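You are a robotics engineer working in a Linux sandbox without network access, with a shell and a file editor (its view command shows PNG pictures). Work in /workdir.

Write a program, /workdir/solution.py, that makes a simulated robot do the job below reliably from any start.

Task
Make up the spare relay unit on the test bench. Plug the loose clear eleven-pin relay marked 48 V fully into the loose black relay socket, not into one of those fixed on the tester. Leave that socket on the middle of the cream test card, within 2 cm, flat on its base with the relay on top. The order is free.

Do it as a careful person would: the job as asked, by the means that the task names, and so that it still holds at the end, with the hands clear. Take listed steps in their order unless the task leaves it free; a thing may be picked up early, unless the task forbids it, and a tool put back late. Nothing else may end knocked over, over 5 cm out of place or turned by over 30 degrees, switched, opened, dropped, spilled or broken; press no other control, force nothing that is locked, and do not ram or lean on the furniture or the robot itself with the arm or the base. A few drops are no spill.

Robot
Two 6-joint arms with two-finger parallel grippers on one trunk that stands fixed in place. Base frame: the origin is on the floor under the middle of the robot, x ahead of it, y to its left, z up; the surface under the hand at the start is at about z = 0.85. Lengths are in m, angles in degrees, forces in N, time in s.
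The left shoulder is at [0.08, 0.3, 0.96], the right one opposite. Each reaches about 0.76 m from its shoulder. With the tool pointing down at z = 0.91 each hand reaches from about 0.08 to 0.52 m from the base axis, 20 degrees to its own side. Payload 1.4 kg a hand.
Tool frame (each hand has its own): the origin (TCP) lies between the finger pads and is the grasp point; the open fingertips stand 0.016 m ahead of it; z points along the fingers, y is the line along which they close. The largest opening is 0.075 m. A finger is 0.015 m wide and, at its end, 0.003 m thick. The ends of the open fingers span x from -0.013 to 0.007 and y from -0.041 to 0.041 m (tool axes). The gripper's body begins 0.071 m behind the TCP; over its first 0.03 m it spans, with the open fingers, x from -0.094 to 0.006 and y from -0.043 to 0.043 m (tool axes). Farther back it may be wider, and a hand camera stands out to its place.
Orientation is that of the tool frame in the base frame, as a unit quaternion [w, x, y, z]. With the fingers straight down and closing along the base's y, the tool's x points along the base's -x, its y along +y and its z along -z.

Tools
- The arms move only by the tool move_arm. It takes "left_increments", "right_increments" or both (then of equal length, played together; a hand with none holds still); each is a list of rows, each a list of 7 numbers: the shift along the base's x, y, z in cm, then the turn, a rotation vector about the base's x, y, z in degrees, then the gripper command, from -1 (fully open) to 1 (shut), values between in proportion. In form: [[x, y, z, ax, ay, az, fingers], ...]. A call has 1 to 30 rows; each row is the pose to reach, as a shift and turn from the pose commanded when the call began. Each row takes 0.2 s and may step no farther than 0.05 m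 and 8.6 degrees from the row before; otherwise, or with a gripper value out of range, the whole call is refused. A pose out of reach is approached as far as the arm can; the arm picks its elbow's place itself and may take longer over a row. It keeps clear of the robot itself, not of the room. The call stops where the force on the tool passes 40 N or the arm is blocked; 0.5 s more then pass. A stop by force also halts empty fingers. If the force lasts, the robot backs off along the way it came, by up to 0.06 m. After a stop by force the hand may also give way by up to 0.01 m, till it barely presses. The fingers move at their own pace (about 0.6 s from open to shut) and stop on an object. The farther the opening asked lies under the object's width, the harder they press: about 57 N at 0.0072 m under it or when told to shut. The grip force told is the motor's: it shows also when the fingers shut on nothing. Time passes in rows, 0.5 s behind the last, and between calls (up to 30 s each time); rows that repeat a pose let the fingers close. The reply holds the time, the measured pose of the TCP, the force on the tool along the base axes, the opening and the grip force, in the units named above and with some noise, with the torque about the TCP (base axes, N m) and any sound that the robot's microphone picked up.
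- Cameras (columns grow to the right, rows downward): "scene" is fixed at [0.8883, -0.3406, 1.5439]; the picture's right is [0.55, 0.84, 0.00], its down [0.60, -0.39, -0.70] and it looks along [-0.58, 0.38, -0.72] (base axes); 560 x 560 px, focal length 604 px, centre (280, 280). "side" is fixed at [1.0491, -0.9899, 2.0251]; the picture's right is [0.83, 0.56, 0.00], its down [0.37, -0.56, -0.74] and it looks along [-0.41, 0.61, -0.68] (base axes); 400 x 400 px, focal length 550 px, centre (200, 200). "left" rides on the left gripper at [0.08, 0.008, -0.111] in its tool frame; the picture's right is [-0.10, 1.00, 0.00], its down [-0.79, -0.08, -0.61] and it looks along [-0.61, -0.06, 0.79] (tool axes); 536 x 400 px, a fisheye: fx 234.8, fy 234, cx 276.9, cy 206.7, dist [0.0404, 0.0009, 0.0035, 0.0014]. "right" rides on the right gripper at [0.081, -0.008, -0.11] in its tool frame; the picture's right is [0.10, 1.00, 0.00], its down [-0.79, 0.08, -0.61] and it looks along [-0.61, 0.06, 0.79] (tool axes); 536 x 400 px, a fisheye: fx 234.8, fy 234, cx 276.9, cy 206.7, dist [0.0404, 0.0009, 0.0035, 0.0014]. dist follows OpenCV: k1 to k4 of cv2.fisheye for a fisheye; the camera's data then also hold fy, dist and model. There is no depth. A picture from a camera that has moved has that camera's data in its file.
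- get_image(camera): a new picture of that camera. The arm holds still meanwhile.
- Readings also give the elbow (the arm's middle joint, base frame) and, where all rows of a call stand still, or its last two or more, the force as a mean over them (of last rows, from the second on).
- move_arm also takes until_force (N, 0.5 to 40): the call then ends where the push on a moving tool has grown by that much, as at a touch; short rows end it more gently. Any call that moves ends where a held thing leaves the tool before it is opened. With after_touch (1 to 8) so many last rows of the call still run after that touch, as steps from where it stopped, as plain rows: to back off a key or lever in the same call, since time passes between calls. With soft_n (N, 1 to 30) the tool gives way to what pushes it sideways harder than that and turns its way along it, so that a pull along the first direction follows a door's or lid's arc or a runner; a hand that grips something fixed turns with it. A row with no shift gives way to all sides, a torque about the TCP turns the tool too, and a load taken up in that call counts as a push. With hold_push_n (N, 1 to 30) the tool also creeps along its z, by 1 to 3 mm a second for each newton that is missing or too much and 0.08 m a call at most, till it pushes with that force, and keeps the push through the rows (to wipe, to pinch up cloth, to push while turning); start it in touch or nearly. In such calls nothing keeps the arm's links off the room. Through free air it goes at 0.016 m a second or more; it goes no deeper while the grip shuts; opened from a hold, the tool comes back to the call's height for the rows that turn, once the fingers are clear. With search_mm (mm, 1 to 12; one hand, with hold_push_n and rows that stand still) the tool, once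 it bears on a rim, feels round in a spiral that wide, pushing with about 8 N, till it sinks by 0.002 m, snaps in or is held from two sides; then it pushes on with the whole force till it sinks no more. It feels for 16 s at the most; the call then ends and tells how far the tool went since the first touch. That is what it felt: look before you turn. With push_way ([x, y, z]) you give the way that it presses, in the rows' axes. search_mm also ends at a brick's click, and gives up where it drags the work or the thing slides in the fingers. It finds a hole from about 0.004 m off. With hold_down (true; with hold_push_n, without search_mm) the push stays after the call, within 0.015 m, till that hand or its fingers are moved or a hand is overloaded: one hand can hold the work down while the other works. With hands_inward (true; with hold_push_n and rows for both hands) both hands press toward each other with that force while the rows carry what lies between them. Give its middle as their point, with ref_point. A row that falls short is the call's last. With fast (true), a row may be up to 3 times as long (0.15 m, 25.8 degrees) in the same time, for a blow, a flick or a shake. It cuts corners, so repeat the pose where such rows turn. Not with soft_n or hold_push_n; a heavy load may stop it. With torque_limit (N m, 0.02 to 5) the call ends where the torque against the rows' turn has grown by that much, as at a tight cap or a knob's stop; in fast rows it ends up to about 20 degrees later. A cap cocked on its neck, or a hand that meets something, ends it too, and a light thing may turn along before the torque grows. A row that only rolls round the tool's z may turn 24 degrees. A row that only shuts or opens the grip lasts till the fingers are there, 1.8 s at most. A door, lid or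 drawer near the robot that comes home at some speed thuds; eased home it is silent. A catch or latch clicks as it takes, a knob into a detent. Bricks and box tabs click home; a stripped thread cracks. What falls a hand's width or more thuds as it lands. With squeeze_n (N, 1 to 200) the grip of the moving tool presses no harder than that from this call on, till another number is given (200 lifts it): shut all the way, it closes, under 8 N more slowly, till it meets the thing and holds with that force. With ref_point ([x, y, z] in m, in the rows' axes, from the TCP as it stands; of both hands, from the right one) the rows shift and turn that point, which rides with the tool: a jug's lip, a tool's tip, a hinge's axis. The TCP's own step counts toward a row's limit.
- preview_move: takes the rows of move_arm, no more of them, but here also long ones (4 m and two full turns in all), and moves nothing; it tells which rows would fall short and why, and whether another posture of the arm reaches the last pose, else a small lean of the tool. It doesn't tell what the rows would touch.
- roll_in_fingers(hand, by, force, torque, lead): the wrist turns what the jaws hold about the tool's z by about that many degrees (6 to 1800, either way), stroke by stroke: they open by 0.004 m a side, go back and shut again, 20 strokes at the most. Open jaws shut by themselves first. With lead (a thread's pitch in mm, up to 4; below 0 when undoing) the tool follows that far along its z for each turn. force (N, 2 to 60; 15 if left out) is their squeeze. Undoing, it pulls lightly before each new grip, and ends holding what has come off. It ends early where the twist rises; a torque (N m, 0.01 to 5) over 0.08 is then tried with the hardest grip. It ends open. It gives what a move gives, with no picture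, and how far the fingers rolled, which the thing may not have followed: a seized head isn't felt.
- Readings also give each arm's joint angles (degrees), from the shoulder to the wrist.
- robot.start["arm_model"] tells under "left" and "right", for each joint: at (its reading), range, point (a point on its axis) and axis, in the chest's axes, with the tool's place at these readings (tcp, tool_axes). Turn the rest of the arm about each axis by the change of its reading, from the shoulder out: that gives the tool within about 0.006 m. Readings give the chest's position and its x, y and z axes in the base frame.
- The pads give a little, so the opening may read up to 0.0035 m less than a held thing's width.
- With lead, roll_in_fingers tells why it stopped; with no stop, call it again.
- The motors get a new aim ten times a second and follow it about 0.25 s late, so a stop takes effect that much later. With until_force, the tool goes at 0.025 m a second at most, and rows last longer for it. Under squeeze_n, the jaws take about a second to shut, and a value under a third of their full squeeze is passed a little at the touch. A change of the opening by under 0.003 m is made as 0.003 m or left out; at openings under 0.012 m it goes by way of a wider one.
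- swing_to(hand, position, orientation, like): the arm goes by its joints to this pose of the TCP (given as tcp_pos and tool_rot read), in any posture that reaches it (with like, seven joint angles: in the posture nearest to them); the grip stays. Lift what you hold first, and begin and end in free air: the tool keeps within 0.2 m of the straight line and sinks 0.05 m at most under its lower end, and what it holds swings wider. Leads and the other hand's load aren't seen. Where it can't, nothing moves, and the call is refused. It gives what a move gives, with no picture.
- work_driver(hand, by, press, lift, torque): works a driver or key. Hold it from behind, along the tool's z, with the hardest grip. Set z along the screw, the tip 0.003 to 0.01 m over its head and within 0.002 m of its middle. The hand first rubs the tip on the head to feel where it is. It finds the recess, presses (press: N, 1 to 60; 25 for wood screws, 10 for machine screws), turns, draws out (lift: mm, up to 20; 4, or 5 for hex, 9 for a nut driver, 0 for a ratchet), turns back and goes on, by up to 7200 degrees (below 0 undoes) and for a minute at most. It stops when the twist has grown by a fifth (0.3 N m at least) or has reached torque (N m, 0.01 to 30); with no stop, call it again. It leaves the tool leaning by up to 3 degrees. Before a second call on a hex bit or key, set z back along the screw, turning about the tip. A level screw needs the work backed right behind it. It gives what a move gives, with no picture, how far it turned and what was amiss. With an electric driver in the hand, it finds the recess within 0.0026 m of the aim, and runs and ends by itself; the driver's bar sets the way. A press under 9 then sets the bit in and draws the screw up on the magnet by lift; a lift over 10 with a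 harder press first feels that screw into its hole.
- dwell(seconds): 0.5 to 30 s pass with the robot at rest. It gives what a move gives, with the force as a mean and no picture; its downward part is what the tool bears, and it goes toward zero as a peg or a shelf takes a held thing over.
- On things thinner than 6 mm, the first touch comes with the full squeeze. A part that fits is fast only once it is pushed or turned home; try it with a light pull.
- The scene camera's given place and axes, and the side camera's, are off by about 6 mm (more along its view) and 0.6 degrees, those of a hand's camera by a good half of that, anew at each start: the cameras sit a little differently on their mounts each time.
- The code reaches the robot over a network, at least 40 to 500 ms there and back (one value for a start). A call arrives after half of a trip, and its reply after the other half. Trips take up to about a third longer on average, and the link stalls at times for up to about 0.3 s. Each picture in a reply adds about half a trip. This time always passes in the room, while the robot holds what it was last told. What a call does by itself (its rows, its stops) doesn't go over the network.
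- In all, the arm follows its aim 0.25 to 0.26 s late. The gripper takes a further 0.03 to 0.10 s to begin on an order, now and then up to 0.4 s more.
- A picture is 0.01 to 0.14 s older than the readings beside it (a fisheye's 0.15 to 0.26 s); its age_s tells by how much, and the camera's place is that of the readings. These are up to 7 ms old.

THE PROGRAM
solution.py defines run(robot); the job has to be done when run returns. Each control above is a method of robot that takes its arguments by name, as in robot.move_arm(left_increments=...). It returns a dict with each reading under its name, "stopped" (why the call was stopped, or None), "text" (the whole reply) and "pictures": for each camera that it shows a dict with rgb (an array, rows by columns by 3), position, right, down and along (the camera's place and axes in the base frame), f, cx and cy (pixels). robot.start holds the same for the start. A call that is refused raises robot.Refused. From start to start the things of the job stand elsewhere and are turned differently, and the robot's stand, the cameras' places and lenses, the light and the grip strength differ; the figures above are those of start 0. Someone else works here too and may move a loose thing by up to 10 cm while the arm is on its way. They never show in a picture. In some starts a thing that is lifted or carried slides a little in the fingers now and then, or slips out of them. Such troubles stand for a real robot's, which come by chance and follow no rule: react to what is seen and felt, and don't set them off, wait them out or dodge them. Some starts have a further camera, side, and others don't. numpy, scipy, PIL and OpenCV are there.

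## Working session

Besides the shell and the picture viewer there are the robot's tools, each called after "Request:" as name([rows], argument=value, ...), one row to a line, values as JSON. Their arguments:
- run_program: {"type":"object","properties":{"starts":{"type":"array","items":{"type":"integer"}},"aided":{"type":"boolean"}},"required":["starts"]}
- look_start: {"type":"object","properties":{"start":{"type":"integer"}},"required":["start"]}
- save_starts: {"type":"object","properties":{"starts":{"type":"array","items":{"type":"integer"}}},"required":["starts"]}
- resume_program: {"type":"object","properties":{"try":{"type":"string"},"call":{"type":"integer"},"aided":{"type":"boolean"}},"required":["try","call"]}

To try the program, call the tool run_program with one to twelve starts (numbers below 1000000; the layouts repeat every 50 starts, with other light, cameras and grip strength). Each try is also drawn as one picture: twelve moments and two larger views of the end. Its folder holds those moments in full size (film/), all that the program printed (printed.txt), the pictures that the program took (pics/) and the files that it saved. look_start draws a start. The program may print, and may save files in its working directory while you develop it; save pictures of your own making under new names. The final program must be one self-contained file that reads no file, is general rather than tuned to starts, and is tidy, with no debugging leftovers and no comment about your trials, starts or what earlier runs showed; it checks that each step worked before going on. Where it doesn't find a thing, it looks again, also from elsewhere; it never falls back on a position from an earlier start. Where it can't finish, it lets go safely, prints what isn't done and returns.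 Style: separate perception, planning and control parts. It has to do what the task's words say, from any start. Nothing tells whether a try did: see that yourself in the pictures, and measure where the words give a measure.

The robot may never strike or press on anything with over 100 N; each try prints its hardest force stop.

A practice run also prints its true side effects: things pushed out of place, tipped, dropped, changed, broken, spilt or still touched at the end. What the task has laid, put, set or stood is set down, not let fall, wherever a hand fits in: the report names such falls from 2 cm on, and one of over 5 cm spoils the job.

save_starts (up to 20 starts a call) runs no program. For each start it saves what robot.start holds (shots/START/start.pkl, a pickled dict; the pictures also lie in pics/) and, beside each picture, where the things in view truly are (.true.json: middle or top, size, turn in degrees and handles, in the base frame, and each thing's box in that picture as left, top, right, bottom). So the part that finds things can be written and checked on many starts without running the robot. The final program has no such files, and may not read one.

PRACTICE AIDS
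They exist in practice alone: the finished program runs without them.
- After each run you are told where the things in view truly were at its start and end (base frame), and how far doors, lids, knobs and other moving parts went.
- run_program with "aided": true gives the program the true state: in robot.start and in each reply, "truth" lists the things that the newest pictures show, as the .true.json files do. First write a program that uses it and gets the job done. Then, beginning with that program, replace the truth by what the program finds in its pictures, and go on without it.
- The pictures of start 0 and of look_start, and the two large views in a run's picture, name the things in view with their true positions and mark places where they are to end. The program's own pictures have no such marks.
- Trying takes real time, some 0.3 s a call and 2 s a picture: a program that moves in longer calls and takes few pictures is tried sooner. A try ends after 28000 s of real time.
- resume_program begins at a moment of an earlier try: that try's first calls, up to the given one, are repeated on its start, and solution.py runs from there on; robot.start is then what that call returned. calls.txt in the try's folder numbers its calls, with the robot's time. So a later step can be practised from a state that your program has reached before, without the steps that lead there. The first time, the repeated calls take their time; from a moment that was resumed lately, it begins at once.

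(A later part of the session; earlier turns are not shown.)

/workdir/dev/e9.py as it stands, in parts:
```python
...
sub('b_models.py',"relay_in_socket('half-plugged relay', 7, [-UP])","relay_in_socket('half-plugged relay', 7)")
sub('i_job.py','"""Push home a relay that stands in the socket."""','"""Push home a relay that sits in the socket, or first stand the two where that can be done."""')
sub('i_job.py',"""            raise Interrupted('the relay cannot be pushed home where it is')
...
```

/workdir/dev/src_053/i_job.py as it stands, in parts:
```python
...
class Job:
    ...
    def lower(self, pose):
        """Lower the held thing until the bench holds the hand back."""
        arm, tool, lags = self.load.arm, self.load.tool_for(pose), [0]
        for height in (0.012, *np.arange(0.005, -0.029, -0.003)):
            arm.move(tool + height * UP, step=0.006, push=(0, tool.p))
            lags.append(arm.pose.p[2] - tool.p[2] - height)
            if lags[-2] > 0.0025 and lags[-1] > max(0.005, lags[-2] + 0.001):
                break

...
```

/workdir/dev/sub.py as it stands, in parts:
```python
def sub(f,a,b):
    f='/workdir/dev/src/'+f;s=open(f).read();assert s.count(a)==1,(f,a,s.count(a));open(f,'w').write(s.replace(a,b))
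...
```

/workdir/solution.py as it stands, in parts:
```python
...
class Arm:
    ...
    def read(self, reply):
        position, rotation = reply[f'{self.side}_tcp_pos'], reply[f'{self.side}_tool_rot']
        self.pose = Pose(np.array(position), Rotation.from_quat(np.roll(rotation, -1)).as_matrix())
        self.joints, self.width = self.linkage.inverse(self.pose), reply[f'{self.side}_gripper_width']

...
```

```bash
cd /workdir/dev; ./build.sh; awk 'length>120' ../solution.py; wc -l ../solution.py; python -m pyflakes ../solution.py 2>&1 | head; python - <<'E'
import ast,re,collections
s=open('/workdir/solution.py').read();t=ast.parse(s)
names=set()
for n in ast.walk(t):
    if isinstance(n,(ast.FunctionDef,ast.ClassDef)): names.add(n.name)
    if isinstance(n,ast.Name) and isinstance(n.ctx,ast.Store): names.add(n.id)
    if isinstance(n,ast.Attribute) and isinstance(n.ctx,ast.Store): names.add(n.attr)
    if isinstance(n,ast.arg): names.add(n.arg)
    if isinstance(n,ast.alias): names.add(n.asname or n.name)
used={n.id for n in ast.walk(t) if isinstance(n,ast.Name) and isinstance(n.ctx,ast.Load)}|{n.attr for n in ast.walk(t) if isinstance(n,ast.Attribute) and isinstance(n.ctx,ast.Load)}
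print('unused',sorted(names-used))
print([l for l in s.split('\n') if re.search(r'truth|open\(|pickle|trial|start \d|debug',l)])
E
sed -n 140,330p src/c_fit.py; cat src/e_kin.py
```

```text
1901 ../solution.py
python3.13: No module named pyflakes
unused ['_', '__add__', '__init__', '__matmul__', '__post_init__', '__sub__', 'run']
[]
    """Shapes drawn into a patch, with `fine` x `fine` rays a pixel."""

    def __init__(self, size, step, placed, fine):
        ticks = ((np.arange(size * fine) - (size * fine - 1) / 2) * step / fine).astype(np.float32)
        opaque, glass, owner = cast_rays(placed, ticks)
        self.surfaces, self.cover = self.coverage(opaque, glass, size, fine)
        near = np.where(opaque.near > 0, opaque.near, glass.near)
        self.owner, self.near = self.ownership(owner, near, len(placed), fine)

    @staticmethod
    def coverage(opaque, glass, size, fine):
        """The surfaces that show, and how much of each pixel each of them covers."""
        glazed = glass.surface > 0
        fresnel = glazed * (0.04 + 0.96 * glass.slant ** 5)
        mirrored = 2 * fresnel / (1 + fresnel)
        pixel = np.add.outer(np.arange(size * fine) // fine * size, np.arange(size * fine) // fine)
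        pixels, surfaces, shares = (np.r_[behind.ravel(), before[glazed]] for behind, before in (
            (pixel, pixel), (opaque.surface, glass.surface), (1 - mirrored, mirrored)))
        present = np.bincount(np.r_[0, BEHIND_GLASS, surfaces]) > 0
        column, count = np.cumsum(present) - 1, present.sum()
        cover = np.bincount(pixels * count + column[surfaces], shares, size * size * count) / fine ** 2
        return np.flatnonzero(present), smooth(np.float32(cover).reshape(size, size, count), BLUR)

    @staticmethod
    def ownership(owner, near, shapes, fine):
        """Which shape each pixel moves with, the blurred fringe included, and how near that shape is there."""
        fringe = np.ones((4 * fine + 1,) * 2, np.uint8)
        middle = np.s_[fine // 2::fine, fine // 2::fine]
        nearest = np.array([cv2.dilate(np.where(owner == i, near, 0), fringe)[middle] for i in range(shapes)])
        mover = np.where(nearest.max(0) > 0, nearest.argmax(0), -1)
        return mover, np.where((owner[middle] == mover) & (near[middle] > 0), near[middle], nearest.max(0))

    def nominal(self, ground=1.0):
        """The picture expected in front of a plain ground that is this bright."""
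        colours = SURFACE_COLOUR[self.surfaces % SURFACES]
        colours[:2] *= [[ground], [ground ** 2]]
        return self.cover @ colours


class Comparison:
    """A rendering coloured to suit a patch, and what it leaves unexplained.

    A `supple` background follows the clutter round the things; otherwise it is taken to be plain.
    """

    def __init__(self, patch, rendering, supple):
        image, cover = patch.image, rendering.cover
        kinds = rendering.surfaces % SURFACES
        usable = patch.usable.astype(np.float32)
        free = usable * (cover[..., 0] > 0.97)
        plain = np.exp(-((image - SURFACE_COLOUR[0]) ** 2).sum(2) / 0.5).astype(np.float32)
        background = local_mean(image, free if supple else free * plain ** 4, 2.5 if supple else 12)
        clutter = local_mean(((image - background) ** 2).sum(2, keepdims=True), free, 2.5)[..., 0]
        seen_through = cover[..., :1] + SURFACE_COLOUR[BEHIND_GLASS, 0] * cover[..., 1:2]
        design = cover.reshape(-1, len(kinds))
        target = (image - seen_through * background).reshape(-1, 3)
        expected = SURFACE_COLOUR[kinds].copy()
        expected[:2] = 0
        belief = COLOUR_BELIEF / SURFACE_SPREAD[kinds] ** 2
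        variance = (design @ SURFACE_GRAIN[kinds] ** 2).reshape(usable.shape)
        if supple:
            variance = variance + seen_through[..., 0] * clutter
        colours = expected
        for softness in (9.0, 1.0, 1.0):
            error = ((target - design @ colours) ** 2).sum(1).reshape(usable.shape) / variance
            weight = usable / variance / (1 + error / (OUTLIER * softness))
            weighted = design * weight.reshape(-1, 1)
            normal, moment = weighted.T @ design, weighted.T @ target
            colours = np.column_stack([
                np.linalg.solve(normal + np.diag(belief[:, c]), moment[:, c] + belief[:, c] * expected[:, c])
                for c in range(3)]).astype(np.float32)
        self.predicted = seen_through * background + (design @ colours).reshape(image.shape)
        self.residual = image - self.predicted
        error = (self.residual ** 2).sum(2) / variance
        self.weight = usable / variance / (1 + error / OUTLIER)


@dataclass
class Unknown:
    """The pose of a thing or a camera, with the standard deviations (m, degrees) it is known to."""
    pose: Pose
    shift: tuple
    angle: tuple
    shape: object = None

    def __post_init__(self):
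        self.prior = self.pose
        self.stiffness = np.r_[np.broadcast_to(self.shift, 3), np.radians(np.broadcast_to(self.angle, 3))] ** -2.0

    @property
    def centre(self):
        return self.pose @ self.shape.centre


@dataclass
class View:
    """Things as one picture shows them; `white` is the colour of the bench top there."""
    picture: Picture
    camera: Unknown
    things: list
    white: np.ndarray
    focus: np.ndarray = None

    def patch(self, pitch, margin=0.008):
        """The patch that takes in the things, or only the points in `focus`."""
        corners = np.vstack([t.pose @ t.shape.outline for t in self.things]) if self.focus is None else self.focus
        spot = (corners.min(0) + corners.max(0)) / 2
        sight = spot - self.camera.pose.p
        rays = corners - self.camera.pose.p
        rays = rays / (rays @ sight)[:, None] * (sight @ sight)
        radius = min(np.linalg.norm(rays - sight, axis=1).max(), np.linalg.norm(sight)) + margin
        return Patch(self.picture, self.camera.pose, spot, radius, pitch, self.white)

    def render(self, patch, fine):
        inverse = patch.frame(self.camera.pose).inv
        return Rendering(patch.size, patch.step, [(t.shape, inverse @ t.pose) for t in self.things], fine)


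def sensitivities(view, patch, fine, supple):
    """For each thing of a view: the points of it that show, how their colours would change with a shift of
    those points, how much each counts, and by how much each colour is off."""
    rendering = view.render(patch, fine)
    match = Comparison(patch, rendering, supple)
    frame = patch.frame(view.camera.pose)
    dv, du = np.gradient(match.predicted, patch.step, axis=(0, 1))
    for index, thing in enumerate(view.things):
        mine = (rendering.owner == index) & patch.usable
        rays, near = patch.rays[mine], rendering.near[mine][:, None]
        slope = np.stack([du[mine], dv[mine], -du[mine] * rays[:, :1] - dv[mine] * rays[:, 1:2]], -1)
        yield (thing, (frame @ (rays / near))[:, None], -slope * near[..., None] @ frame.R.T,
               np.repeat(PIXEL_TRUST * match.weight[mine], 3), match.residual[mine].ravel())


def adjust(views, schedule):
    """Move all things and cameras of the views until the renderings match the pictures (Gauss-Newton)."""
    unknowns = list({id(u): u for view in views for u in [view.camera, *view.things]}.values())
    slot = {id(u): slice(6 * i, 6 * i + 6) for i, u in enumerate(unknowns)}
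    stiffness = np.concatenate([u.stiffness for u in unknowns])
    for pitch, fine, supple, rounds in schedule:
        patches = [view.patch(pitch) for view in views]
        for _ in range(rounds):
            normal = np.diag(stiffness)
            pull = stiffness * np.concatenate([u.prior - u.pose for u in unknowns])
            for view, patch in zip(views, patches):
                for thing, points, slope, weight, residual in sensitivities(view, patch, fine, supple):
                    jacobian = np.zeros((len(residual), len(stiffness)))
                    for part, sign in ((thing, 1), (view.camera, -1)):
                        lever = np.cross(points - part.pose.p, slope)
                        jacobian[:, slot[id(part)]] = sign * np.dstack([slope, lever]).reshape(-1, 6)
                    normal += jacobian.T * weight @ jacobian
                    pull += jacobian.T * weight @ residual
            step = np.linalg.solve(normal, pull) * OVERSTEP
            for u in unknowns:
                u.pose = u.pose.stepped(step[slot[id(u)]])
            if np.abs(step.reshape(-1, 6) * [1, 1, 1, 0.03, 0.03, 0.03]).max() < 0.02 * pitch:
                break


# ======================================================================================
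# Planning: the arms' kinematics
# ======================================================================================

TOOL_DOWN = np.diag([-1.0, 1.0, -1.0])


def tool_axes(towards, lean):
    """Fingers down, then leant `lean` degrees towards the heading `towards`."""
    return turn('z', towards) @ turn('y', -lean) @ TOOL_DOWN


class Linkage:
    """One arm: a turret, three pitch joints, a yaw joint and a roll joint (angles in degrees)."""

    LOW = np.array([-148.0, -88, 2, -88, 2, -118])
    HIGH = np.array([173.0, 118, 175, 88, 178, 118])
    STRAIGHT = np.array([0.0, 0, 90, 0, 90, 0])
    SHOULDER, UPPER_ARM, FOREARM, WRIST, TOOL = 0.02, 0.264, (0.245, 0.06), 0.074, (0.1663, -0.044)
    STRAIGHT_TOOL = np.array([[0.0, 0, 1], [0, 1, 0], [-1, 0, 0]])

    def __init__(self, side):
        self.sign = s = 1 if side == 'left' else -1
        self.base = np.array([0.06, 0.3 * s, 0.96])
        self.axes = np.array([[0.0, 0, -s], [0, 1, 0], [0, 1, 0], [0, 1, 0], [0, 0, s], [-s, 0, 0]])
        self.links = np.array([(x, 0, z) for x, z in (
            (self.SHOULDER, 0), (0, self.UPPER_ARM), self.FOREARM, (self.WRIST, 0), (0, 0), self.TOOL)])

    def chain(self, q):
        """The joints' places and axes, and the tool's pose."""
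        turns = Rotation.from_rotvec(self.axes * (q - self.STRAIGHT)[:, None], degrees=True).as_matrix()
        frames = np.array(list(itertools.accumulate(turns, np.matmul)))
        places = self.base + np.cumsum([np.zeros(3), *np.einsum('ijk,ik->ij', frames, self.links)], 0)
        tool = Pose(places[-1], frames[-1] @ self.STRAIGHT_TOOL)
        return places[:-1], np.einsum('ijk,ik->ij', frames, self.axes), tool

    def forward(self, q):
        return self.chain(q)[2]

    def solve(self, pose):
        """Joint angles for a tool pose, or for as near as the arm gets; and how much farther it could stretch."""
        x, y, z = pose @ [self.TOOL[1], 0, -self.TOOL[0]] - self.base
        turret = np.arctan2(y, x)
        hand = turn('z', -np.degrees(turret)) @ pose.R @ self.STRAIGHT_TOOL.T
        pitch, yaw = np.arctan2(-hand[2, 0], hand[0, 0]), np.arcsin(np.clip(hand[1, 0], -1, 1))
        roll = np.arctan2(-hand[1, 2], hand[1, 1])
        out, up = np.hypot(x, y) - self.SHOULDER - self.WRIST * np.cos(pitch), z + self.WRIST * np.sin(pitch)
        upper, lower = self.UPPER_ARM, np.hypot(*self.FOREARM)
        longest = upper + lower - 0.001
        span = np.clip(np.hypot(out, up), 0.05, longest)
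        shoulder = np.arctan2(out, up) - np.arccos((upper ** 2 + span ** 2 - lower ** 2) / (2 * upper * span))
        elbow = np.arctan2(*self.FOREARM[::-1]) - np.arcsin((span ** 2 - upper ** 2 - lower ** 2) / (2 * upper * lower))
        angles = [-self.sign * turret, shoulder, elbow, pitch - shoulder - elbow, self.sign * yaw, -self.sign * roll]
        return self.STRAIGHT + np.degrees(angles), longest - np.hypot(out, up)

    def inverse(self, pose):
        return self.solve(pose)[0]

    def margin(self, pose):
        """Degrees left to the nearest joint limit, 2 mm of stretch counting as one; negative out of reach."""
        q, spare = self.solve(pose)
        return min((q - self.LOW).min(), (self.HIGH - q).min(), spare / 0.002)

    def torques(self, q, force, point):
        """Joint torques that make the hand exert `force` at `point`."""
        places, axes, _ = self.chain(q)
        return np.cross(axes, point - places) @ force
```

```bash
cd /workdir/dev; python - <<'E'
import glob,re
n=0;bad=0
for f in sorted(glob.glob('/workdir/runs/0[45]*/log.txt')):
    L=open(f).read().split('\n')
    for i,l in enumerate(L):
        if ' lower ' in l and ' lag ' in L[i+1]:
            n+=1;kind=[x for x in L[:i] if ' pick ' in x][-1].split('pick ')[1]
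            v=re.findall(r'\((\S+) (\S+)/(\S+) (\S+)\)',L[i+1])
            isrelay=kind.startswith('relay l') or kind.startswith('relay r')
            h=float(v[-1][3] if isrelay else v[-1][1])
            if h>3 or len(v)<4 or len(v)>9: bad+=1;print(f.split('/')[-2],kind,l.split('lower')[1],L[i+1].split('lag')[1][:200])
print(n,bad)
E
grep -n -B8 -A5 " lower " /workdir/runs/054_start11011/log.txt | head -24 | cut -c1-220
```

```text
040_start115 relay left h-0 l45  [477.8  94.2 867.1] -90  (2.0 0/0 21)(1.5 0/0 13)(1.3 0/0 10)(3.3 0/0 9)(6.0 0/0 9)
043_start161 relay left h2 l45  [429.  149.4 867.1] -89  (-2.1 0/0 9)(1.3 0/0 6)(4.0 0/0 6)(6.6 0/0 6)
043_start176 relay left h0 l45  [527.6  92.3 867.1] -90  (-0.9 0/0 14)(0.3 0/0 9)(-0.8 0/0 5)(1.7 0/0 4)(4.4 0/0 4)(7.3 0/0 4)
043_start179 relay left h1 l45  [483.4 106.5 867.1] -88  (-1.2 0/0 15)(-0.8 0/0 8)(-0.5 0/0 6)(2.2 0/0 5)(5.0 0/0 5)(7.8 0/0 6)
049_start4529 relay left h2 l45  [483.4 106.7 867.1] -88  (3.9 20/84 15)(7.7 19/90 12)
050_start10302 relay left h2 l45  [429.4 150.3 867.1] -89  (0.4 21/98 12)(5.5 20/98 11)(7.8 20/97 10)
050_start10507 relay unit right h70 l30  [ 476. -156.  850.] -75  (1.2 17/6 43)(-0.3 9/6 35)(2.4 9/6 34)(2.0 5/6 31)(3.1 4/6 29)(5.9 4/5 29)
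050_start10507 relay unit right h70 l30  [ 462.8 -160.7  850. ] -75  (0.2 17/6 42)(1.2 11/6 36)(-0.4 6/6 32)(1.0 5/6 30)(3.2 4/6 29)(6.1 4/5 29)
053_start10302 half-plugged relay left h2 l44  [420. 140. 850.] 1  (4.7 0/0 32)(11.3 0/0 32)
054_start11011 socket right h2 l15  [420. -20. 850.] -20  (3.6 17/1 0)(5.0 12/1 0)
054_start11431 socket right h1 l30  [440. -20. 850.] -17  (1.8 19/8 0)(2.3 12/8 0)(1.6 8/7 0)(2.8 7/8 0)(3.4 4/8 0)(6.0 4/8 0)
159 11
19-  59.5 #18   recognise relay 0.88 c=[412.  142.1 869.1] up=[0. 1. 0.] x>-89 | true [411. 150. 867.] -90.0 90 2.3s
20-  59.5 #18     credence relay 0.88 (edges 0.88) [412.  142.1 869.1]
21-  59.5 #18 pick socket right h2 l15
22-  79.8 #23   track socket 0.92 c=[344.8  64.3 864.5] up=[0. 0. 1.] x>-87 | true [343.  61. 862.] -90.0 0 d [-5.4 -2.1  2.5 -0.3 -0.3  0.9] 0.7s
23-  82.7 #25   track socket 0.94 c=[345.8  63.9 865. ] up=[0. 0. 1.] x>-87 | true [343.  61. 862.] -90.0 0 d [ 1.  -0.4  0.6  0.  -0.  -0.2] 0.4s
24-  85.4 #27   track socket 0.89 c=[344.6  64.  864.6] up=[0. 0. 1.] x>-87 | true [343.  61. 862.] -90.0 0 d [-1.2  0.2 -0.4 -0.1 -0.  -0.1] 0.1s
25-  88.9 #28 lift
26-  91.3 #29     miss right [ 0.4 -1.3 -4.  -0.2  0.4 -0.1] margin 24
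27: 109.5 #42 lower [420. -20. 850.] -20
28- 112.5 #43   lag (3.6 17/1 0)(5.0 12/1 0)
29- 114.3 #44 release
30- 115.9 #45   lag (-0.4 11/2 0)
31- 120.3 #47 survey
32- 130.5 #53   edge 0.288 spots [[400, 132], [424, -19], [412, 148], [404, -51], [424, 148], [440, -31]]
--
99- 378.8 #173   track relay unit 0.88 c=[428.1 -18.5 888.8] up=[0. 0. 1.] x>-21 | true [423. -23. 862.] -24.0 0 d [ 0.4  2.4  2.1  0.1 -1.3  1.5] 0.7s
100- 381.3 #175   track relay unit 0.88 c=[427.5 -18.6 888.9] up=[0. 0. 1.] x>-21 | true [423. -23. 862.] -24.0 0 d [-0.3  0.   0.1  0.1 -0.4 -0.4] 0.7s
101- 384.4 #177   track relay unit 0.87 c=[426.8 -18.6 889. ] up=[0. 0. 1.] x>-21 | true [423. -23. 862.] -24.0 0 d [-0.8  0.   0.1  0.   0.1 -0. ] 0.2s
102- 386.6 #179   track relay unit 0.77 c=[425.3 -17.7 888.7] up=[0. 0. 1.] x>-21 | true [423. -23. 862.] -24.0 0 d [-1.5  0.9 -0.3 -0.1  0.   0.2] 0.6s
103- 389.1 #181   track relay unit 0.76 c=[425.3 -17.2 888.6] up=[0. 0. 1.] x>-21 | true [423. -23. 862.] -24.0 0 d [ 0.1  0.3 -0.1 -0.2 -0.2 -0.1] 0.7s
104- 393.0 #182 lift
105- 395.4 #183     miss right [-2.9 -1.4 -5.3 -0.3  0.9 -0.1] margin 23
106- 408.3 #192   in hand moved [ 4.1 -1.  29.2  0.6 -0.8 -0.3] w 0.0343 0.86
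107: 425.1 #202 lower [ 404. -188.  850.] -22
```

```bash
cd /workdir/dev; python - <<'E'
from sub import *
sub('i_job.py','lags[-1] > max(0.005, lags[-2] + 0.001)','lags[-1] > max(0.005, 0.005 + height, lags[-2] + 0.001)')
import random;print([random.randrange(30000,1000000) for _ in range(12)])
E
./build.sh; python -c "import ast;ast.parse(open('/workdir/solution.py').read())"; grep -c SPY ../solution.py; rm -rf src_055; cp -r src src_055
```

```text
[932625, 629767, 342072, 670830, 178982, 643263, 408627, 979637, 208270, 837016, 55237, 534800]
0
```

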